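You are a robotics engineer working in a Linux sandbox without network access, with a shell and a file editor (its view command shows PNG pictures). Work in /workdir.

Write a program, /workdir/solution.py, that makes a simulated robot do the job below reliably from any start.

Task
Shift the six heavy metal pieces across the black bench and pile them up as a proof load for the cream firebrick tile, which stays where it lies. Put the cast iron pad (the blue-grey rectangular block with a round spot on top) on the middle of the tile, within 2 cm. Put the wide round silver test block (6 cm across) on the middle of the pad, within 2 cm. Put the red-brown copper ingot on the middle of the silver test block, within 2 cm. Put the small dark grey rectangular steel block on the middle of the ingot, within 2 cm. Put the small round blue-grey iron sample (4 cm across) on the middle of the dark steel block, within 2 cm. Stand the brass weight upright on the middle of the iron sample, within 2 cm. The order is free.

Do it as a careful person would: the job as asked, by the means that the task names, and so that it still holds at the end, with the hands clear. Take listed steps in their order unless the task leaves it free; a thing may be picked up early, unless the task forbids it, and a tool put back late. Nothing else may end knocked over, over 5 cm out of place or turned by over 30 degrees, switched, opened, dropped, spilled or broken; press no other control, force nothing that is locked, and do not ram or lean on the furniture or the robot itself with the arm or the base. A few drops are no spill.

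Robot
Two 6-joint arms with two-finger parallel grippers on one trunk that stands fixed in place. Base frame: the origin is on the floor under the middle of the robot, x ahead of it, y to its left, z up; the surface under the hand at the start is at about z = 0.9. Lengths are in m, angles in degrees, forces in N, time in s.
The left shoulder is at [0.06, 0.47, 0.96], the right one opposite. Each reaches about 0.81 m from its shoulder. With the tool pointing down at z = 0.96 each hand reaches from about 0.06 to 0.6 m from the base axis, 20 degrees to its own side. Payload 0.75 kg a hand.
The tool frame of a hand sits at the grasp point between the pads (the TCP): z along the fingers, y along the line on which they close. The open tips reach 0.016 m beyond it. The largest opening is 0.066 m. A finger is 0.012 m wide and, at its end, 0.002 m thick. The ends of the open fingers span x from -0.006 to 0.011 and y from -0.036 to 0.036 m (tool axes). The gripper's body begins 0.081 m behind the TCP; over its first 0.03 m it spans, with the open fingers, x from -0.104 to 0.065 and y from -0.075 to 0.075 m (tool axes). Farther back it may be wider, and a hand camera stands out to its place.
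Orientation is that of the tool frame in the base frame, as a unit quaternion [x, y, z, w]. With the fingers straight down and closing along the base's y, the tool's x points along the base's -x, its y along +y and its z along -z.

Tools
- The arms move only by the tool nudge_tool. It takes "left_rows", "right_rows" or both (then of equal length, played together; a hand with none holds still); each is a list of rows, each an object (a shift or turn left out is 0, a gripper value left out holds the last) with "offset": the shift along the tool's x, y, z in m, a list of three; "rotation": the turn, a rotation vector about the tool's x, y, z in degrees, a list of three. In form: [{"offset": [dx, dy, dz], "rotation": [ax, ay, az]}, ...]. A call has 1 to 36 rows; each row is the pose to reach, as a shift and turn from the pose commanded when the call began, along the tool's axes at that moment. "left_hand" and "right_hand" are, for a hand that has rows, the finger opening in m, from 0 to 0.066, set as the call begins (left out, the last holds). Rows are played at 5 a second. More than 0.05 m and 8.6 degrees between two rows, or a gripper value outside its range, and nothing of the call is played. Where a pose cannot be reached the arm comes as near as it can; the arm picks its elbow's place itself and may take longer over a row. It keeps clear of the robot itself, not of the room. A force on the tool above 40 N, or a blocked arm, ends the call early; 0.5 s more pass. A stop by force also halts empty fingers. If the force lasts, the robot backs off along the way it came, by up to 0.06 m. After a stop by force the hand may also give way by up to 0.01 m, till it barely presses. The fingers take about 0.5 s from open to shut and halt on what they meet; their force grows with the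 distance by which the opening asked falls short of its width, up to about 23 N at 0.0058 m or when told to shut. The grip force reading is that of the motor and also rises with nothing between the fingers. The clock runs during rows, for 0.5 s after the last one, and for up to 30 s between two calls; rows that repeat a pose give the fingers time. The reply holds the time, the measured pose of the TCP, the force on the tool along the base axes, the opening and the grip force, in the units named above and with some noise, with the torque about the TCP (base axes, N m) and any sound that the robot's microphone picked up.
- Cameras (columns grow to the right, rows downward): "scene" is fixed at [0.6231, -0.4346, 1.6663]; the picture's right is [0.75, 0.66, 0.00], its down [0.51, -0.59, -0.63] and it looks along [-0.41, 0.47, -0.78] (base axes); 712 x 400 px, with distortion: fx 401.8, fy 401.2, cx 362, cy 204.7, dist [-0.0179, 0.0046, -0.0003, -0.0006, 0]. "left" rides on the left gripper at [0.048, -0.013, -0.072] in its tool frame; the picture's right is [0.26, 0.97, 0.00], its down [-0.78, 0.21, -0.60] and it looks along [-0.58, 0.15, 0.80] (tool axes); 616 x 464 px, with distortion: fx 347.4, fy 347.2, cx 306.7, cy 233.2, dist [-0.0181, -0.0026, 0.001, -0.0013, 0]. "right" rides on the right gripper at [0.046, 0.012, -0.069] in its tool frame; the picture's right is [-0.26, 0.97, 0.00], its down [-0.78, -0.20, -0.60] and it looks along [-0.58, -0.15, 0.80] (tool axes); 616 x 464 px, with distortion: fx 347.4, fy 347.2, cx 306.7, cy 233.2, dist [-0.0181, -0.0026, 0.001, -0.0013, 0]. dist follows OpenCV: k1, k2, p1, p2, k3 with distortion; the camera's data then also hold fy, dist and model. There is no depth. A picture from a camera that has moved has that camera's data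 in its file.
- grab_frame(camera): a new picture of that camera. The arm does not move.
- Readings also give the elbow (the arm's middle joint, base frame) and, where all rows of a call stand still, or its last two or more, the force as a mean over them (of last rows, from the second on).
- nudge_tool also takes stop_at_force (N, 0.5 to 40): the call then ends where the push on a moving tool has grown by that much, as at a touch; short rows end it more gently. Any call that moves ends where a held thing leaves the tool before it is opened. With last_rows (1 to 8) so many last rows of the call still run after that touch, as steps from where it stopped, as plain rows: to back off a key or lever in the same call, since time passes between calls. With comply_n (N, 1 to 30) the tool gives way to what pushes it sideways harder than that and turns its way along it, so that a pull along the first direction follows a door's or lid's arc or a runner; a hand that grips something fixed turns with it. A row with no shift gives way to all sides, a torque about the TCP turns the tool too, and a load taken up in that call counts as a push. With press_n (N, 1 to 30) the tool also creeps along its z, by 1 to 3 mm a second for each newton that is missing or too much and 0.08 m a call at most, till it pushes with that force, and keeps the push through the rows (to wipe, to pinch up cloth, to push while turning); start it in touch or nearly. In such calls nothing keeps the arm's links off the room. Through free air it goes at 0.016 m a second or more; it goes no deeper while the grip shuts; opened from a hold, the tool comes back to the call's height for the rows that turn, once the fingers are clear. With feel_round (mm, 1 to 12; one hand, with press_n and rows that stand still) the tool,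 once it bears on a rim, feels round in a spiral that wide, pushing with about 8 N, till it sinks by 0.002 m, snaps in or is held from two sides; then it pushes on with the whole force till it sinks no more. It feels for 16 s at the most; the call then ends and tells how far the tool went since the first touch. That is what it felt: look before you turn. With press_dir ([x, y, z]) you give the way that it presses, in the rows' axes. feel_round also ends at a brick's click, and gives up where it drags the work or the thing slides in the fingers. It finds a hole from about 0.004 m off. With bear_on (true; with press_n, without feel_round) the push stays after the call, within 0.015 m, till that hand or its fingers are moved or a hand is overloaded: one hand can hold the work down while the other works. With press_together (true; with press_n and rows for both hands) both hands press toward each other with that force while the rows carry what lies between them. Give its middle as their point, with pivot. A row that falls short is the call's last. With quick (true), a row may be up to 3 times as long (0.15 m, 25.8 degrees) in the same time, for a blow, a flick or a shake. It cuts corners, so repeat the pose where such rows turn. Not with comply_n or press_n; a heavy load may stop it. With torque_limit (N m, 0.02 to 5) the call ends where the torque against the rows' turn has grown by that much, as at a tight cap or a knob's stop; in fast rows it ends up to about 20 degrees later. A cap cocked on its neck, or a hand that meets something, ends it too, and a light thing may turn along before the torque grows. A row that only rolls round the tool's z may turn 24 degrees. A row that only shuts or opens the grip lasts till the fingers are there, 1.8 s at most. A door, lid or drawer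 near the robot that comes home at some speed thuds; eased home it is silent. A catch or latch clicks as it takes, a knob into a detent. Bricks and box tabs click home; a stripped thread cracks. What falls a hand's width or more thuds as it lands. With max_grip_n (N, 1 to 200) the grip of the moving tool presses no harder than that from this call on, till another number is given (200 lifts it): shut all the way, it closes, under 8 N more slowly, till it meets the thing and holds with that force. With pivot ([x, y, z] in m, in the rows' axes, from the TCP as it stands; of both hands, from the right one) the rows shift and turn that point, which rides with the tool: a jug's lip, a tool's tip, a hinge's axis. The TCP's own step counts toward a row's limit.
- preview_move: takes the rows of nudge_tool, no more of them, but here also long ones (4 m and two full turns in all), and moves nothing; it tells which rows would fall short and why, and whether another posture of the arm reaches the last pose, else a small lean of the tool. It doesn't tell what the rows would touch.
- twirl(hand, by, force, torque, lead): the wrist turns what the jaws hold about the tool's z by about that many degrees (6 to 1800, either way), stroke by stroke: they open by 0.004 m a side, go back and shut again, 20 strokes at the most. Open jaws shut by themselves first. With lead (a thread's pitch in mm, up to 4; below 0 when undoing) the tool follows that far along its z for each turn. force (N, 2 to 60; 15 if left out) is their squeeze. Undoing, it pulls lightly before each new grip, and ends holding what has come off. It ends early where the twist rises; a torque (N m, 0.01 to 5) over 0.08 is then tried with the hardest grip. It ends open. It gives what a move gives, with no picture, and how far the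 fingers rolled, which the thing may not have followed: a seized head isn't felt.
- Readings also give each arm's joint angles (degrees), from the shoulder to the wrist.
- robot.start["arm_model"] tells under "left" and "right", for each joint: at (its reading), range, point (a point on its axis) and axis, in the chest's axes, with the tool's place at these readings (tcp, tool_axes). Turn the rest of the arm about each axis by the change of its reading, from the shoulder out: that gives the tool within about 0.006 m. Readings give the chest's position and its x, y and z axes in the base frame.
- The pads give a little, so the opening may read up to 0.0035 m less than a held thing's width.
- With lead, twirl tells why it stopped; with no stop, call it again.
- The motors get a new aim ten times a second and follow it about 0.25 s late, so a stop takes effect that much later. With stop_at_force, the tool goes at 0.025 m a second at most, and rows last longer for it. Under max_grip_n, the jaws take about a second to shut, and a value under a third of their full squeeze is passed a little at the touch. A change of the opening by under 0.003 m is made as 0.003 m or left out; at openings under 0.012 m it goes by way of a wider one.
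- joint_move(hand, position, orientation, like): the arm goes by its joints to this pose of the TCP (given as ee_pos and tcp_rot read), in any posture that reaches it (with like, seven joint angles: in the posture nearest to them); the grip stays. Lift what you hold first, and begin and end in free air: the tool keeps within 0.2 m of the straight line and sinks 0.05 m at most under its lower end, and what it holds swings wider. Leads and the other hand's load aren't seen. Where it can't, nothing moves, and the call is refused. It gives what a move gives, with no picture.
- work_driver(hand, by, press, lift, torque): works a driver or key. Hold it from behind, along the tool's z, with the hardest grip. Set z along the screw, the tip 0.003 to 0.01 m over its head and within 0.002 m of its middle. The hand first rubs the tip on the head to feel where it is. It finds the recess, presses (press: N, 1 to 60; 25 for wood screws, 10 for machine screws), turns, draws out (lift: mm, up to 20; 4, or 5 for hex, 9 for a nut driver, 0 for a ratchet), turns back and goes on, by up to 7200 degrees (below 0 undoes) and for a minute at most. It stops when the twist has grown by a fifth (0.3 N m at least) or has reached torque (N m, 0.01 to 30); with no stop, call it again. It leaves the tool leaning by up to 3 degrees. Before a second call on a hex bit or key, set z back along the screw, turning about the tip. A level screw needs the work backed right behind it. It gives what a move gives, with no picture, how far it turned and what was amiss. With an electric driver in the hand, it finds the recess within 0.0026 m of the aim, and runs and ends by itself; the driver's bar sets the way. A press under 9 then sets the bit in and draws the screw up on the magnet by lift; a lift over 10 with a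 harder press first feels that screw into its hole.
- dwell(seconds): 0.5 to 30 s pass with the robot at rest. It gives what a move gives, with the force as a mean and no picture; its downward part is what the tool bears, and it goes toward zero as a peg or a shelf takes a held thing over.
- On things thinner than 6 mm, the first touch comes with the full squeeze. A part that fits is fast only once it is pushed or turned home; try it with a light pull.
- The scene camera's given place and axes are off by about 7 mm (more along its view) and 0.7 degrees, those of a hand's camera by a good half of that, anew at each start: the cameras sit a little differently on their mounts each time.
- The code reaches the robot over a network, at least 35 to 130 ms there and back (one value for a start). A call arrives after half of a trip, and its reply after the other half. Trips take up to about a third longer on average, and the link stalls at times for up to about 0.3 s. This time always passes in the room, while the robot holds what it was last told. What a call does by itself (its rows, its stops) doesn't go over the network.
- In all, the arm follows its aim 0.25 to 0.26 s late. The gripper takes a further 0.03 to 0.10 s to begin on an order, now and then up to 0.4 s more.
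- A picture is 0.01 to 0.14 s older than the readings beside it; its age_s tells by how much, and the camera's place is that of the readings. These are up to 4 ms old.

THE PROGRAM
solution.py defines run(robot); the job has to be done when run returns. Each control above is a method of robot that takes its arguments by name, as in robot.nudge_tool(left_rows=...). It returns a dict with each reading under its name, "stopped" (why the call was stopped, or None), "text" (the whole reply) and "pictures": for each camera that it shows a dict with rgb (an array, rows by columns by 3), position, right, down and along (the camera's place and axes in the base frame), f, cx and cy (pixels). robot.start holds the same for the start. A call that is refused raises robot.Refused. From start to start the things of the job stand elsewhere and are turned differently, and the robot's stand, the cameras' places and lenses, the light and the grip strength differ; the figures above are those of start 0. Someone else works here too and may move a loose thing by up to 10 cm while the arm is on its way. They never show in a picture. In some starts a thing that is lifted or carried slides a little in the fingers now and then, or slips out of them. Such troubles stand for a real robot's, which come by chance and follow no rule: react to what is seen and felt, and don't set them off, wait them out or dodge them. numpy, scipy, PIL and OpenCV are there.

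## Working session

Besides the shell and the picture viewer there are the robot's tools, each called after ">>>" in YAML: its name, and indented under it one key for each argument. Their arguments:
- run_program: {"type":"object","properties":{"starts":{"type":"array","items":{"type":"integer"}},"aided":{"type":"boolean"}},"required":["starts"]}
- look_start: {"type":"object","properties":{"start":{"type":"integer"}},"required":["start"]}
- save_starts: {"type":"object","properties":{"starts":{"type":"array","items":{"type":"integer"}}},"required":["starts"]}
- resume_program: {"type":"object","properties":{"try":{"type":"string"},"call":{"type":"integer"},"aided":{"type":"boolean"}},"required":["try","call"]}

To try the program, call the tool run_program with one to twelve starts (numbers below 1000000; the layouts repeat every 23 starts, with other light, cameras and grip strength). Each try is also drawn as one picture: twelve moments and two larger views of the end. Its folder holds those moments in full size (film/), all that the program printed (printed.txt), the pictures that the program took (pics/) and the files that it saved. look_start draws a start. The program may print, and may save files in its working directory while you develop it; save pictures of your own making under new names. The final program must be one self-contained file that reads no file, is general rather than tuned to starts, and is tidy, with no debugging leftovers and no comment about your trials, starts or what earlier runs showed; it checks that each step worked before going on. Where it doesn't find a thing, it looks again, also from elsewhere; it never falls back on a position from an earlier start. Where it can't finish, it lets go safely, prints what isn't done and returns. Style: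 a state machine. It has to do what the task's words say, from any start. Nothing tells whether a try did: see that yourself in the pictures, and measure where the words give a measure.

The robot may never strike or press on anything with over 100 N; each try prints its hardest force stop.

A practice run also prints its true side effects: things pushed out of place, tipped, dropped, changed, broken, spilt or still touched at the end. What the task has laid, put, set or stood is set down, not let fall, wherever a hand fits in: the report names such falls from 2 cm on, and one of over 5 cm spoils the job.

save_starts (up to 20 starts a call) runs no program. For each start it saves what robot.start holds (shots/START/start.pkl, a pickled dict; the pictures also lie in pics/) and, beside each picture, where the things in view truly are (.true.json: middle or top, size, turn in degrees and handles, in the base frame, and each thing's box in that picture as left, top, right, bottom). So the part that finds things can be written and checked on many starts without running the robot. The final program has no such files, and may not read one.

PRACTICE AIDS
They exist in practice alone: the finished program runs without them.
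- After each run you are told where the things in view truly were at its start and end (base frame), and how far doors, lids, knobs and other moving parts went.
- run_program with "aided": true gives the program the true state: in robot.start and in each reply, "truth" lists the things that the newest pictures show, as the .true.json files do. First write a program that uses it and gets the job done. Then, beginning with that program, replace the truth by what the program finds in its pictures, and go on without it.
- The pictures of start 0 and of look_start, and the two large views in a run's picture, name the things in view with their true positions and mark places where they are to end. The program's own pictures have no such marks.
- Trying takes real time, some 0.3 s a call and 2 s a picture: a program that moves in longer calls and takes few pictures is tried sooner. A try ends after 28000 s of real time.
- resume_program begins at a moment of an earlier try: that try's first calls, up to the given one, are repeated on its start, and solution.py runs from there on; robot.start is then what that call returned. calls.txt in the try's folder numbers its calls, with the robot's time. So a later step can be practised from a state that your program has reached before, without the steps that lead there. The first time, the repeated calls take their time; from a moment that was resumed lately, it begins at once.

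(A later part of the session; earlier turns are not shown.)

```bash
cd /workdir && cat src/3_belief.py
```

```text
# ------------------------------------------------------------------ what is known

class Filter:
    """A Kalman filter whose state grows as things are entered. As the model
    is not linear, a share of each step remains in doubt."""
    CURVATURE = 0.05

    def __init__(self):
        self.mean = np.zeros(0)
        self.spread = np.zeros((0, 0))

    def enter(self, count):
        slot = np.arange(count) + len(self.mean)
        self.mean = np.pad(self.mean, (0, count))
        self.spread = np.pad(self.spread, (0, count))
        return slot

    def restart(self, slot, values, spread):
        self.mean[slot] = values
        self.spread[slot] = 0
        self.spread[:, slot] = 0
        self.spread[np.ix_(slot, slot)] = spread

    def fade(self, slot, kept, deviation):
        """Let these values wander: only the kept share of them lasts."""
        self.mean[slot] *= kept
        self.spread[slot] *= kept
        self.spread[:, slot] *= kept
        self.spread[slot, slot] += (1 - kept ** 2) * deviation ** 2

    def update(self, sensitivity, fit):
        gain = np.linalg.solve(fit.expected, sensitivity @ self.spread).T
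        step = gain @ fit.twist
        self.mean += step
        self.spread -= gain @ (fit.expected - fit.spread) @ gain.T
        self.spread = (self.spread + self.spread.T) / 2 + np.diag((self.CURVATURE * step) ** 2)


class Calibration:
    """Where a hand and its camera truly are. Each joint's reading is off by a
    constant, by a share of its angle, by a give under weight and by a small
    rest that changes with the posture; the camera sits askew on its mount."""
    DEVIATIONS = np.r_[np.full(6, 2.5 * DEG), np.full(6, 0.012),
                       np.array([0.01, 0.1, 0.2, 0.4, 0.4, 0.2]) * DEG, np.full(6, 0.15 * DEG)]
    USUAL = np.array([0, 50, 60, 0, 85, 0]) * DEG

    def __init__(self, kalman, arm, mount):
        self.kalman, self.arm, self.nominal_mount = kalman, arm, mount
        self.joint_slot, self.mount_slot = kalman.enter(24), kalman.enter(6)
        self.load = 0.0
        self.pictured = self.USUAL
        kalman.restart(self.joint_slot, 0, np.diag(self.DEVIATIONS ** 2))

    def terms(self, joints):
        torque = sum(self.arm.torques(joints, self.load))
        return np.hstack([np.eye(6), np.diag(joints - self.USUAL), np.diag(torque), np.eye(6)])

    def error(self, joints):
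        return self.terms(joints) @ self.kalman.mean[self.joint_slot]

    def tool(self, joints):
        """The true pose of the tool at these joint readings."""
        return self.arm.tool(joints + self.error(joints))

    def readings(self, tool):
        """The joint readings at which the tool truly has this pose."""
        true = self.arm.solve(tool)
        return true - self.error(true - self.error(true))

    def mount(self):
        return self.nominal_mount @ twisted(np.eye(4), self.kalman.mean[self.mount_slot])

    def aim(self, view):
        view.camera = self.tool(view.joints) @ self.mount()

    def visit(self, view):
        """Forget the errors that belong to the posture of the last picture."""
        kept = np.exp(-np.linalg.norm(view.joints - self.pictured) / 0.6)
        self.kalman.fade(self.joint_slot[18:], kept, self.DEVIATIONS[18:])
        self.pictured = view.joints

    def sensitivity(self, view, point):
        """How a thing at that point seems to move as the filter's state changes."""
        joints = view.joints
        result = np.zeros((6, len(self.kalman.mean)))
        result[:, self.joint_slot] = -self.arm.jacobian(joints + self.error(joints), point) @ self.terms(joints)
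        result[:, self.mount_slot] = -lever(point - view.eye) @ np.kron(np.eye(2), view.camera[:3, :3])
        return result

    def find_mount(self, views):
        """Measure the camera's mount by the open fingers, which stay sharp in
        the mean of pictures from several places. Tells whether that worked."""
        mean = copy.copy(views[0])
        mean.image = np.mean([view.image for view in views], axis=0)
        mean.camera = np.eye(4)
        fit = fit_fingers(mean, self.nominal_mount)
        twist = twist_between(np.eye(4), np.linalg.inv(fit.frame))
        self.kalman.restart(self.mount_slot, twist, fit.spread + np.diag([2.5e-7] * 3 + [0] * 3))
        return fit.match > 0.6


class Thing:
    """A loose thing: its x, y and yaw are in the filter, its foot is on a level."""

    def __init__(self, kalman, kind):
        self.kalman, self.kind, self.slot = kalman, kind, kalman.enter(3)
        self.level = BENCH
        self.known = False
        self.doubts = 0

    @property
    def place(self):
        return self.kalman.mean[self.slot[:2]]

    @property
    def frame(self):
        yaw = 0 if self.kind.body.round else self.kalman.mean[self.slot[2]]
        return pose([*self.place, self.level]) @ turn(Z, yaw)

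    @property
    def top(self):
        return self.level + self.kind.height

    def solids(self, shrink=0.0):
        return [placed(part.solid(shrink), self.frame) for part in self.kind.parts]

    def put(self, frame, level, deviation):
        spread = np.diag([deviation, deviation, 15 * deviation]) ** 2
        self.kalman.restart(self.slot, [*frame[:2, 3], heading(frame)], spread)
        self.level, self.known, self.doubts = level, True, 0


class Sight(Enum):
    SEEN = auto()
    MISSING = auto()
    OUT_OF_VIEW = auto()


class World:
    """The things on the bench, as the hand cameras have shown them."""
    PLANAR = np.eye(6)[:, [0, 1, 5]]
    ANCHORS = (TILE, TEST_BLOCK, PAD, STEEL, SAMPLE)

    def __init__(self):
        self.kalman = Filter()
        self.things = {kind: Thing(self.kalman, kind) for kind in PILE + (MOUNT,)}
        self.microscope_slot = self.kalman.enter(2)
        self.microscope_known = False

    @property
    def microscope(self):
        return np.r_[self.kalman.mean[self.microscope_slot], BENCH]

    def known(self, *without):
        return [thing for thing in self.things.values() if thing.known and thing not in without]

    def lying_on(self, thing):
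        """The things that are piled over this one, the lowest first."""
        above = [other for other in self.known(thing) if other.level > thing.top - 0.001
                 and np.linalg.norm(other.place - thing.place) < thing.kind.body.length / 2 + 0.01]
        return sorted(above, key=lambda other: other.level)

    def fixed_solids(self):
        if not self.microscope_known:
            return []
        return [placed(solid, pose(self.microscope)) for solid in fixtures()]

    def blockers(self, without=None):
        """What may hide a thing. Another's solid is cut off a little above its
        foot and below its top, so that it does not hide what it touches."""
        solids = self.fixed_solids()
        for thing in self.known(without):
            for solid in thing.solids(-0.0015):
                solid[np.abs(solid[:, 2]) > 0.9, 3] += 0.003
                solids.append(solid)
        return solids

    def study(self, calibration, view, extra_blockers=(), held=None):
        """Measure all things in the view; search it for those not where expected."""
        calibration.visit(view)
        sights = {}
        things = [thing for thing in self.things.values() if thing is not held]
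        for thing in things:
            sights[thing.kind] = self.follow(calibration, view, thing, extra_blockers)
        for thing in things:
            lost = not thing.known or thing.doubts > 0 or self.unsure(calibration, view)
            if sights[thing.kind] is not Sight.SEEN and lost:
                if self.search(calibration, view, thing, extra_blockers):
                    sights[thing.kind] = Sight.SEEN
        if not self.unsure(calibration, view):
            self.find_microscope(calibration, view)
        return sights

    def survey(self, calibration, views):
        """Study a hand's first pictures. One thing must first show how the hand's
        readings err; it is trusted if several others then fit too. Tells whether they do."""
        saved = self.state()
        for kind, first in product(self.ANCHORS, views):
            calibration.visit(first)
            if self.search(calibration, first, self.things[kind], ()):
                seen = set()
                for view in (first, *views, *views):
                    sights = self.study(calibration, view)
                    seen |= {kind for kind, sight in sights.items() if sight is Sight.SEEN}
                if len(seen) >= 3 and not self.unsure(calibration, first):
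                    return True
                self.restore(saved)
        return False

    def state(self):
        return (self.kalman.mean.copy(), self.kalman.spread.copy(), self.microscope_known,
                [(thing.level, thing.known, thing.doubts) for thing in self.things.values()])

    def restore(self, state):
        mean, spread, self.microscope_known, records = state
        self.kalman.mean, self.kalman.spread = mean.copy(), spread.copy()
        for thing, record in zip(self.things.values(), records):
            thing.level, thing.known, thing.doubts = record

    def open_spots(self):
        """Points spread over the free bench, for a search."""
        low, high = self.bench_area()
        spots = np.mgrid[low[0] + 0.05:high[0] - 0.1:0.15, low[1] + 0.07:high[1] - 0.1:0.15, BENCH + 0.02:1:1]
        return [spot for spot in spots.reshape(3, -1).T
                if all((solid[:, :3] @ spot + solid[:, 3]).max() > 0.02 for solid in self.fixed_solids())]

    def unsure(self, calibration, view):
        """Whether the camera's height and slant are known too poorly for a search on one level."""
        tilt = calibration.sensitivity(view, view.eye)[2:5]
        deviations = np.sqrt(np.diag(tilt @ self.kalman.spread @ tilt.T))
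        return bool((deviations > [0.006, 1.5 * DEG, 1.5 * DEG]).any())

    def expectation(self, calibration, view, thing, frame, anew):
        """The sensitivity of a thing's apparent pose and the covariance of that pose."""
        sensitivity = calibration.sensitivity(view, frame[:3, 3])
        sight = frame[:3, 3] - view.eye
        noise = np.diag([0.0005] * 3 + [0.4 * DEG + 3 * thing.kind.body.bevel] * 3) ** 2
        noise[:3, :3] += np.outer(sight, sight) * (0.0004 / thing.kind.body.length) ** 2
        if anew:
            noise += self.PLANAR @ np.diag([0.03, 0.03, 15 * 0.03]) ** 2 @ self.PLANAR.T
        else:
            sensitivity[:, thing.slot] = self.PLANAR
        return sensitivity, sensitivity @ self.kalman.spread @ sensitivity.T + noise

    def follow(self, calibration, view, thing, extra_blockers, start=None):
        """Measure a thing near where it is expected."""
        if not thing.known or (start is None and self.unsure(calibration, view)):
            return Sight.OUT_OF_VIEW
        calibration.aim(view)
        if start is not None and thing.kind.body.round:
            start = start @ turn(Z, -heading(start))
        blockers = self.blockers(thing) + list(extra_blockers)
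        outline = view.outline_of(thing.kind, blockers)
        share = outline(thing.frame if start is None else start).share
        if share < 0.25:
            return Sight.OUT_OF_VIEW
        sensitivity, expected = self.expectation(calibration, view, thing, thing.frame, False)
        fit = view.fit(outline, thing.frame, expected, start, None if start is None else 4)
        if fit and fit.match > 0.66 and fit.surprise < 30 and view.has_colour(thing.kind, fit.frame, blockers):
            self.kalman.update(sensitivity, fit)
            calibration.aim(view)
            thing.doubts = 0
            return Sight.SEEN
        if share < 0.45:
            return Sight.OUT_OF_VIEW
        thing.doubts += 1
        return Sight.MISSING

    def bench_area(self):
        if not self.microscope_known:
            return WORK_AREA
        return np.array([self.microscope[:2] + [BENCH_FRONT, BENCH_RIGHT], WORK_AREA[1]])

    def supports(self, thing):
        """The levels that the thing may lie on, each with its area."""
        result = [(BENCH, self.bench_area())]
        if thing.kind in PILE[1:]:
            for other in self.known(thing):
                if other.kind is TILE or other.level > BENCH:
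                    reach = other.kind.body.length / 2 + 0.008
                    result.append((other.top, other.place + np.array([[-reach], [reach]])))
        return result

    def clashes(self, thing, frame):
        """Whether the thing would lie inside something else that is surely there."""
        points = carried(frame, thing.kind.hull() * [0.6, 0.6, 0.5] + thing.kind.height / 4 * Z)
        solids = self.fixed_solids() + [solid for other in self.known(thing) if other.doubts == 0
                                        for solid in other.solids()]
        return any(((points @ solid[:, :3].T + solid[:, 3]).max(1) < 0).any() for solid in solids)

    def search(self, calibration, view, thing, extra_blockers):
        """Look for a thing all over the view, and enter it where it is found."""
        kind = thing.kind
        calibration.aim(view)
        unsure = self.unsure(calibration, view)
        if unsure and kind not in self.ANCHORS[:None if thing.known else 3]:
            return False
        found = []
        for level, area in self.supports(thing)[:1 if unsure else None]:
            for height in level + np.arange(-0.03, 0.031, 0.012) if unsure else (level,):
                if view.eye[2] > height + kind.body.top + 0.015:
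                    found += [(score, level, start) for score, start in view.candidates(kind, height, area)]
        blockers = self.blockers(thing) + list(extra_blockers)
        outline = view.outline_of(kind, blockers)
        best, best_merit = None, 0.0
        for _, level, start in sorted(found, key=lambda entry: -entry[0])[:8]:
            frame = on_level(start, level)
            expected = self.expectation(calibration, view, thing, frame, True)[1]
            reach = int(np.clip((3.0 if unsure else 1.5) / np.linalg.norm(start[:3, 3] - view.eye), 5, 16))
            fit = view.fit(outline, frame, expected, start, reach)
            if fit is None or fit.match < 0.82 or fit.surprise > (16 if unsure else 25):
                continue
            if unsure:
                sound = fit.both > 0.8 and fit.share > 0.85
            else:
                sound = (fit.both > 0.72 and fit.share > 0.58 and np.trace(fit.spread[:2, :2]) < 0.006 ** 2
                         and not self.clashes(thing, on_level(fit.frame, level)))
            merit = fit.both + fit.share / 4 - fit.surprise / 200
            if (sound and merit > best_merit and view.has_colour(kind, fit.frame, blockers)
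                    and view.stands_out(kind, fit.frame, blockers, level == BENCH)):
                best, best_merit = (level, fit.frame), merit
        if best is None:
            return False
        level, frame = best
        if thing.known and level == thing.level:
            if frame[:3, 0] @ thing.frame[:3, 0] < 0:
                frame = frame @ turn(Z, np.pi)
            if self.follow(calibration, view, thing, extra_blockers, frame) is Sight.SEEN:
                return True
            if unsure:
                return False
        thing.put(frame, level, 0.03)
        return self.follow(calibration, view, thing, extra_blockers, frame) is Sight.SEEN

    def find_microscope(self, calibration, view):
        """Measure the microscope's place by its blue button."""
        for pixel in view.blue_buttons():
            point = view.at_height(pixel[None], BENCH + BLUE_BUTTON[2])[0]
            if not self.microscope_known and ((point[:2] > WORK_AREA[0]) & (point[:2] < WORK_AREA[1])).all():
                self.kalman.restart(self.microscope_slot, (point - BLUE_BUTTON)[:2], np.eye(2) * 0.03 ** 2)
                self.microscope_known = True
            button = self.microscope + BLUE_BUTTON
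            ray = view.rays(pixel[None])[0]
            sensitivity = calibration.sensitivity(view, button)[:3]
            sensitivity[:2, self.microscope_slot] = np.eye(2)
            expected = sensitivity @ self.kalman.spread @ sensitivity.T + np.eye(3) * 0.002 ** 2
            information = (np.eye(3) - np.outer(ray, ray)) / 0.001 ** 2
            spread = np.linalg.inv(np.linalg.inv(expected) + information)
            fit = Fit(None, spread @ information @ (view.eye - button), expected, spread)
            if self.microscope_known and fit.surprise < 12:
                self.kalman.update(sensitivity, fit)
                calibration.aim(view)
```

```bash
cd /workdir && cat src/4_planning.py
```

```text
# ------------------------------------------------------------------ planning

HOVER = 0.07
ABOVE = 0.03
TIP_CLEARANCE = 0.004
YAWS = np.arange(-180, 180, 15) * DEG
TILTS = np.arange(-60, 61, 10) * DEG


def shortfall(value, wanted, scale):
    return (np.maximum(wanted - value, 0) / scale) ** 2


def opening_for(gap):
    return min(FULL_OPENING, gap / 1.058 + 0.003)


def grip_width(kind, grip):
    """The thing's width along the line on which the fingers close."""
    return kind.body.width if abs(grip[1, 1]) > 0.7 else kind.body.length


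def release_opening(kind, grip):
    return opening_for(grip_width(kind, grip) + 0.016)


def imbalance(kind, grip):
    """The cost of holding a thing beside its middle."""
    point = carried(grip, GRIP_POINT[None])[..., 0, :2]
    return (np.linalg.norm(point, axis=-1) * kind.mass / 0.0018) ** 2


def grips(kind):
    """Tool poses, in the thing's frame, that hold it; a block also off its middle."""
    if kind.body.round:
        yaws, tilts, offsets = YAWS, TILTS[1:-1], [0]
    else:
        yaws = np.arange(0, 360, 90 if kind.body.length < 0.06 else 180) * DEG
        tilts, offsets = TILTS, [0, -0.006, 0.006, -0.011, 0.011]
    points = pose(np.outer(offsets, X) + kind.grip_height * Z)
    tools = turn(Z, yaws[:, None, None]) @ points[:, None] @ pointing_down(0, tilts) @ pose(-GRIP_POINT)
    tools = tools.reshape(-1, 4, 4)
    spheres = hand_spheres(FULL_OPENING)
    lowest = (carried(tools, spheres[:, :3])[..., 2] - spheres[:, 3]).min(axis=1)
    return pose(np.outer(np.maximum(TIP_CLEARANCE - lowest, 0), Z)) @ tools


def slant(tools):
    return np.arccos(np.clip(-tools[..., 2, 2], -1, 1))


def sweep(tools, shifts):
    """For each tool, poses along a shift of its own or one common to all."""
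    return pose(np.linspace(0, 1, 5)[:, None] * np.reshape(shifts, (-1, 1, 3))) @ tools[:, None]


class Space:
    """The room that one arm has: the bench, the fixed things and the loose ones."""
    LINK_RADIUS = 0.038

    def __init__(self, world, arm, *without):
        self.world, self.arm = world, arm
        fixed = world.fixed_solids()
        loose = [solid for thing in world.known(*without) for solid in thing.solids()]
        solids = [np.array([[0, 0, 1, -BENCH]])] + fixed + loose
        self.planes = np.vstack(solids).astype(np.float32)
        self.ends = np.cumsum([0] + [len(solid) for solid in solids])
        counts = [1, len(fixed), len(loose)]
        self.needed = np.repeat([0.002, 0.005, 0.001], counts)
        self.wanted = np.repeat([0.002, 0.028, 0.011], counts)
        self.passing = np.repeat([0.018, 0.018, 0.014], counts)
        self.tops = np.array([solid[solid[:, 2] > 0.99, 3].max(initial=-9) for solid in solids]) * -1

    def gaps(self, centres, radii=0.0):
        """For each set of spheres, the least gap to each solid."""
        flat = centres.reshape(-1, 3).astype(np.float32)
        values = self.planes[:, :3] @ flat.T + self.planes[:, 3:]
        outside = np.array([values[a:b].max(axis=0) for a, b in zip(self.ends, self.ends[1:])])
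        outside = outside.reshape(len(self.ends) - 1, *centres.shape[:-1]) - radii
        return np.moveaxis(outside.min(axis=-1), 0, -1)

    def arm_gaps(self, tools, opening):
        spheres = hand_spheres(opening)
        links = self.arm.link_spheres(self.arm.solve(tools))
        return np.minimum(self.gaps(carried(tools, spheres[:, :3]), spheres[:, 3]),
                          self.gaps(links, self.LINK_RADIUS))

    def all_gaps(self, tools, opening, load):
        gaps = self.arm_gaps(tools, opening)
        return gaps if load is None else np.minimum(gaps, self.gaps(carried(tools, load)))

    def stroke_costs(self, strokes, opening, load=None, strict=False):
        """How awkward short, slow strokes are; infinite for those that can't be made.
        Unless strict, a load may stay as near to a thing as it is at the start."""
        joints = self.arm.solve(strokes)
        room = self.arm.room(joints).min(axis=1)
        smooth = np.abs(np.diff(joints, axis=1)).max(axis=(1, 2)) < 0.6
        costs = np.full(len(strokes), np.inf)
        able = np.flatnonzero((room > 2 * DEG) & smooth)
        if len(able):
            gaps = self.arm_gaps(strokes[able], opening).min(axis=1)
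            below = strokes[able, :1, 2, 3] > self.tops + 0.012
            free = (gaps > self.needed).all(axis=1)
            if load is not None:
                load_gaps = self.gaps(carried(strokes[able], load))
                least = np.minimum(self.needed + 0.002, load_gaps[:, :1] - 0.0003)
                if strict:
                    least[..., 1:] = self.needed[1:] + 0.002
                free &= (load_gaps > least).all(axis=(1, 2))
            tight = (shortfall(gaps, self.wanted, 0.55 * self.wanted) * ~below).max(axis=1)
            stretched = shortfall(joints[able, :, 2].min(axis=1), 58 * DEG, 20 * DEG)
            costs[able[free]] = (2 * tight + stretched + shortfall(room[able], 16 * DEG, 10 * DEG))[free]
        return costs

    def exposure(self, tools, load):
        """How bad it would be to lose the load at these poses: high up, or off the bench."""
        if load is None:
            return np.zeros(len(tools))
        foot = carried(tools, load[:1])[:, 0]
        off_bench = (foot[:, :2] < self.world.bench_area()[0] + 0.025).any(axis=1)
        return 12 * np.maximum(foot[:, 2] - BENCH, 0) + 6 * off_bench

    def leg_cost(self, first, second, opening, load, margins, least_room):
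        tools = np.r_[[first], line(first, second, 0.012, 5 * DEG)]
        joints = self.arm.solve(tools)
        if self.arm.room(joints).min() < least_room or np.abs(np.diff(joints, axis=0)).max() > 0.35:
            return np.inf
        gaps = self.all_gaps(tools, opening, load)
        if (gaps < margins).any():
            return np.inf
        near = shortfall(gaps, 2 * self.passing, self.passing).max(axis=1)
        return self.length(first, second) * (1 + (near + self.exposure(tools, load)).mean()) + 0.03

    @staticmethod
    def length(first, second):
        cosine = ((first[..., :3, :3] * second[..., :3, :3]).sum(axis=(-1, -2)) - 1) / 2
        return np.hypot(np.linalg.norm(first[..., :3, 3] - second[..., :3, 3], axis=-1),
                        0.08 * np.arccos(np.clip(cosine, -1, 1)))

    def waypoints(self, start, goal, loaded, count):
        """Poses to pass through: beside, behind and over both ends, and some at random."""
        random = np.random.default_rng(count)
        ends = np.array([start, goal])
        towards = (goal - start)[:3, 3] * [1, 1, 0]
        poses = [pose(way + rise * Z) @ end
                 for end, sign in zip(ends, (1, -1))
                 for way in (0 * X, -0.05 * X, sign * 0.11 * unit(towards))
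                 for rise in (0, 0.03, 0.06, 0.12, sign * (goal - start)[2, 3])]
        for _ in range(count):
            end = ends[random.integers(2)]
            place = start[:3, 3] + random.uniform(-0.1, 1.1) * (goal - start)[:3, 3]
            place += random.uniform([-0.14, -0.08, -0.05], [0.04, 0.08, 0.15])
            rotation = turn(Z, random.uniform(-np.pi, np.pi) * random.random()) @ end
            if not loaded and random.random() < 0.5:
                rotation = pointing_down(random.uniform(-np.pi, np.pi), random.uniform(-0.4, 0.4))
            poses.append(pose(place, rotation[:3, :3]))
        return np.array(poses)

    def route(self, start, goal, opening, load=None):
        """The poses to pass from start to goal, in straight legs; None without a way."""
        for count in (50, 250):
            nodes = self.waypoints(start, goal, load is not None, count)
            nodes = nodes[self.arm.room(self.arm.solve(nodes)) > 4 * DEG]
            if len(nodes):
                nodes = nodes[(self.all_gaps(nodes, opening, load) > self.passing).all(axis=1)]
            path = self.search(np.r_[[start, goal], nodes], opening, load, 4 * count)
            if path is not None:
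                return path
        return None

    def search(self, nodes, opening, load, rounds):
        """The cheapest way from the first node to the second. A leg is checked
        only once it lies on the way that seems the cheapest."""
        margins = np.minimum(self.passing, self.all_gaps(nodes, opening, load) - 0.0015)
        joints = self.arm.solve(nodes)
        rooms = np.minimum(self.arm.room(joints) - 0.5 * DEG, 1 * DEG)
        exposure = self.exposure(nodes, load)
        costs = self.length(nodes[:, None], nodes) * (1 + (exposure[:, None] + exposure) / 2) + 0.03
        costs[np.abs(joints[:, None, 5] - joints[:, 5]) > 175 * DEG] = np.inf
        checked = np.zeros(costs.shape, bool)
        best, best_cost = None, np.inf
        for _ in range(rounds):
            totals, before = dijkstra(costs, indices=0, return_predecessors=True)
            if 1.15 * totals[1] >= best_cost:
                break
            path = [1]
            while path[-1] != 0:
                path.append(before[path[-1]])
            for a, b in zip(path, path[1:]):
                if not checked[a, b]:
                    checked[a, b] = checked[b, a] = True
                    costs[a, b] = costs[b, a] = self.leg_cost(
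                        nodes[a], nodes[b], opening, load, margins[[a, b]].min(axis=0), rooms[[a, b]].min())
            cost = costs[path[1:], path[:-1]].sum()
            if cost < best_cost:
                best, best_cost = nodes[path[-2::-1]], cost
        return best


@dataclass
class Goal:
    """Where a piece is to go: on the middle of another thing, or on the bench."""
    support: Thing = None
    spot: np.ndarray = None

    def frame(self, yaw):
        if self.support is None:
            return pose([*self.spot, BENCH]) @ turn(Z, yaw)
        return pose([*self.support.place, self.support.top]) @ turn(Z, yaw)


@dataclass
class Pick:
    """A way to take a thing up. The shifts lead away from the grip."""
    grip: np.ndarray
    opening: float
    hover: np.ndarray
    lift: tuple
    cost: float


@dataclass
class Setting:
    """A way to set a held thing down, and the shift on which the hand leaves it."""
    yaw: float
    retreat: np.ndarray
    cost: float


def best_lift(space, kind, frame, grip, way):
    """The cost and the shifts of the best way to raise a gripped thing. From
    under something it is first slid out along the bench."""
    tool, opening = frame @ grip, opening_for(grip_width(kind, grip))
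    load = carried(np.linalg.inv(grip), kind.hull())
    rises = ABOVE * np.array([Z, way / way[2]])
    costs = space.stroke_costs(sweep(np.array([tool] * 2), rises), opening, load) / 4 + [0, 0.2]
    if costs.min() < np.inf or frame[2, 3] > BENCH + 0.005:
        return costs.min(), (rises[costs.argmin()],)
    slides = np.array([length * turn(Z, angle * DEG)[:3, 0]
                       for length in (0.016, 0.024, 0.034, 0.046) for angle in range(105, 256, 25)])
    costs = np.maximum(space.stroke_costs(sweep(np.array([tool] * len(slides)), slides), opening, load),
                       space.stroke_costs(sweep(pose(slides) @ tool, ABOVE * Z), opening, load, True))
    costs = costs / 4 + 1 + 30 * np.linalg.norm(slides, axis=1)
    costs[frame[0, 3] + slides[:, 0] < space.world.bench_area()[0, 0] + 0.03] = np.inf
    return costs.min(), (slides[costs.argmin()], ABOVE * Z)


def picks(space, kind, frame):
    """Yields the ways to take up a thing that lies at this frame, roughly the best first."""
    local = grips(kind)
    local = local[space.arm.room(space.arm.solve(frame @ local)) > 2 * DEG]
    tools = frame @ local
    widths = np.array([grip_width(kind, grip) for grip in local])
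    radial = unit((tools[:, :3, 3] - space.arm.shoulder) * [1, 1, 0])
    unsteady = 1 + 2 * (tools[:, :3, 1] * radial).sum(1) ** 2
    lean = (slant(tools) / (30 * DEG)) ** 2
    costs = np.full(len(tools), np.inf)
    openings, ways = np.zeros(len(tools)), np.zeros((len(tools), 3))
    for width in set(widths):
        these = np.flatnonzero(widths == width)
        for opening in sorted({opening_for(width + 2 * side) for side in (0.009, 0.006, 0.004)}):
            narrow = shortfall((finger_gap(opening) - width) / 2, 0.009, 0.005) * unsteady[these]
            for upward in (0, 0.5, 1):
                way = unit(upward * Z - (1 - upward) * tools[these, :3, 2])
                cost = space.stroke_costs(sweep(tools[these], HOVER * way), opening)
                cost += narrow + 2 * upward ** 2 * lean[these]
                better = cost < costs[these]
                costs[these[better]], openings[these[better]], ways[these[better]] = (
                    cost[better], opening, way[better])
    costs += lean + imbalance(kind, local)
    for index in np.argsort(costs)[:np.isfinite(costs).sum()]:
        extra, lift = best_lift(space, kind, frame, local[index], ways[index])
        if extra < np.inf:
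            yield Pick(local[index], openings[index], HOVER * ways[index], lift, costs[index] + extra)


def best_setting(space, kind, grip, goal, coming_from):
    """The best way to set down a thing that is held with this grip; None without one."""
    yaws = YAWS + (heading(goal.support.frame) if goal.support else 0)
    tools = goal.frame(yaws) @ grip
    opening = release_opening(kind, grip)
    load = carried(np.linalg.inv(grip), kind.hull())
    costs = space.stroke_costs(sweep(tools, (ABOVE + 0.01) * Z), opening, load)
    if costs.min() == np.inf:
        return None
    retreats = HOVER * np.stack([-tools[:, :3, 2], np.tile(Z, (len(tools), 1))])
    leaving = np.array([space.stroke_costs(sweep(tools, shifts), opening) for shifts in retreats])
    leaving[1] += 0.5
    costs += leaving.min(axis=0) / 2
    if goal.support and not (kind.body.round or goal.support.kind.body.round):
        costs += 1.2 * np.sin(YAWS) ** 2
    roll = space.arm.solve(tools)[:, 5] - space.arm.solve(coming_from)[5]
    costs += 0.8 * (roll / np.pi) ** 2
    index = costs.argmin()
    if costs[index] == np.inf:
        return None
    return Setting(yaws[index], retreats[leaving[:, index].argmin(), index], costs[index])


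def free_spots(space, kind, shoulders, keep_clear=()):
    """Some clear places on the bench, those that the shoulders reach well first."""
    low, high = space.world.bench_area()
    radius = np.hypot(kind.body.length, kind.body.width) / 2
    spots = np.mgrid[low[0] + radius + 0.015:high[0]:0.01, low[1] + radius + 0.015:high[1]:0.01].reshape(2, -1).T
    points = np.c_[spots, np.full(len(spots), BENCH)][:, None] + np.outer([0.01, 0.04], Z)
    clear = space.gaps(points)[:, 1:].min(axis=1) - radius
    reach = np.linalg.norm(spots[:, None] - np.array(shoulders)[:, :2], axis=2).max(axis=1)
    for place in keep_clear:
        clear = np.minimum(clear, np.linalg.norm(spots - place, axis=1) - 0.09)
    costs = shortfall(clear, 0.05, 0.02) + shortfall(-reach, -0.45, 0.08)
    result = []
    for index in np.argsort(costs):
        if clear[index] > 0.012 and all(np.linalg.norm(spots[index] - spot) > 0.03 for spot in result):
            result.append(spots[index])
        if len(result) == 8:
            break
    return result


@dataclass
class Transfer:
    """One piece's way from where it lies to a goal."""
    hand: object
    piece: Thing
    pick: Pick
    goal: Goal
    yaw: float
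    cost: float


class Planner:
    """Chooses the hand and the grip. Where the direct way is awkward, it sets
    the piece down on the bench in between, or first clears a neighbour away."""
    AWKWARD = 5.0
    EXTRA_TRANSFER = 1.5

    def __init__(self, world, hands):
        self.world, self.hands = world, hands
        self.failures = []

    def note_failure(self, transfer):
        self.failures.append((transfer.hand, transfer.piece.frame @ transfer.pick.grip))

    def mistrust(self, hand, tool):
        return 1.5 * sum(other is hand and (gap_between(tool, failed) < [0.015, 12 * DEG]).all()
                         for other, failed in self.failures)

    def best(self, piece, frame, goals, *cleared):
        """For each goal that it can be brought to, the piece's best transfer."""
        kind, result = piece.kind, {}
        for hand in self.hands:
            space = Space(self.world, hand.arm, piece, *cleared)
            ways = list(islice(picks(space, kind, frame), 60))
            for index, goal in enumerate(goals):
                for pick in ways:
                    cost = pick.cost + self.mistrust(hand, frame @ pick.grip) + 0.4 * hand.parked
                    if goal.support:
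                        cost += imbalance(kind, pick.grip)
                    if index in result and cost >= result[index].cost:
                        continue
                    setting = best_setting(space, kind, pick.grip, goal, frame @ pick.grip)
                    if setting and (index not in result or cost + setting.cost < result[index].cost):
                        result[index] = Transfer(hand, piece, pick, goal, setting.yaw, cost + setting.cost)
        return list(result.values())

    def to_bench(self, piece, *keep_clear):
        """The piece's transfers to free spots on the bench."""
        shoulders = [hand.arm.shoulder for hand in self.hands]
        spots = free_spots(Space(self.world, self.hands[0].arm, piece), piece.kind, shoulders, keep_clear)
        return self.best(piece, piece.frame, [Goal(spot=spot) for spot in spots])

    def next_transfer(self, piece, goal):
        """The first transfer on the piece's best way to its goal; None without a way."""
        options = [(transfer.cost, transfer) for transfer in self.best(piece, piece.frame, [goal])]
        if not options or options[0][0] > self.AWKWARD:
            for first in self.to_bench(piece):
                for second in self.best(piece, first.goal.frame(first.yaw), [goal]):
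                    options.append((first.cost + second.cost + self.EXTRA_TRANSFER, first))
            for other in self.world.known(piece):
                if (other.kind in PILE[1:] and other.level == BENCH and not self.world.lying_on(other)
                        and np.linalg.norm(other.place - piece.place) < 0.11):
                    for second in self.best(piece, piece.frame, [goal], other):
                        options += [(first.cost + second.cost + self.EXTRA_TRANSFER, first)
                                    for first in self.to_bench(other, piece.place)]
        return min(options, key=lambda option: option[0])[1] if options else None


def viewpoints(space, mount, point, present, used):
    """Tool poses that show the point clear of the fingers, the best first.
    Those near a camera place that has been used come last."""
    sight = mount[:3, :3] @ unit(np.array([0, -0.33, 1]))
    rotations = pointing_down(YAWS[:, None], np.arange(-45, 31, 15) * DEG).reshape(-1, 4, 4)
    tools = np.concatenate([pose(point) @ rotations @ pose(-distance * sight - mount[:3, 3])
                            for distance in (0.2, 0.26, 0.33)])
    tools = tools[space.arm.room(space.arm.solve(tools)) > 6 * DEG]
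    if len(tools):
        tools = tools[(space.arm_gaps(tools, FULL_OPENING) > space.passing + 0.012).all(axis=1)]
    eyes = (tools @ mount)[:, :3, 3]
    around = point + 0.025 * np.array([X, Y, -X, -Y])
    blockers = [solid for solid in space.world.blockers()
                if (solid[:, :3] @ point + solid[:, 3]).max() > 0.012]
    distances = np.linalg.norm(eyes - point, axis=1)
    costs = (((eyes - point)[:, 2] / distances - 0.85) / 0.15) ** 2 + 8 * distances
    costs += 2 * space.length(tools, present) + 3 * sum(hidden(spot, eyes, blockers) for spot in around) / 4
    for eye in used:
        costs += shortfall(np.linalg.norm(eyes - eye, axis=1), 0.16, 0.08)
    return tools[np.argsort(costs)]
```

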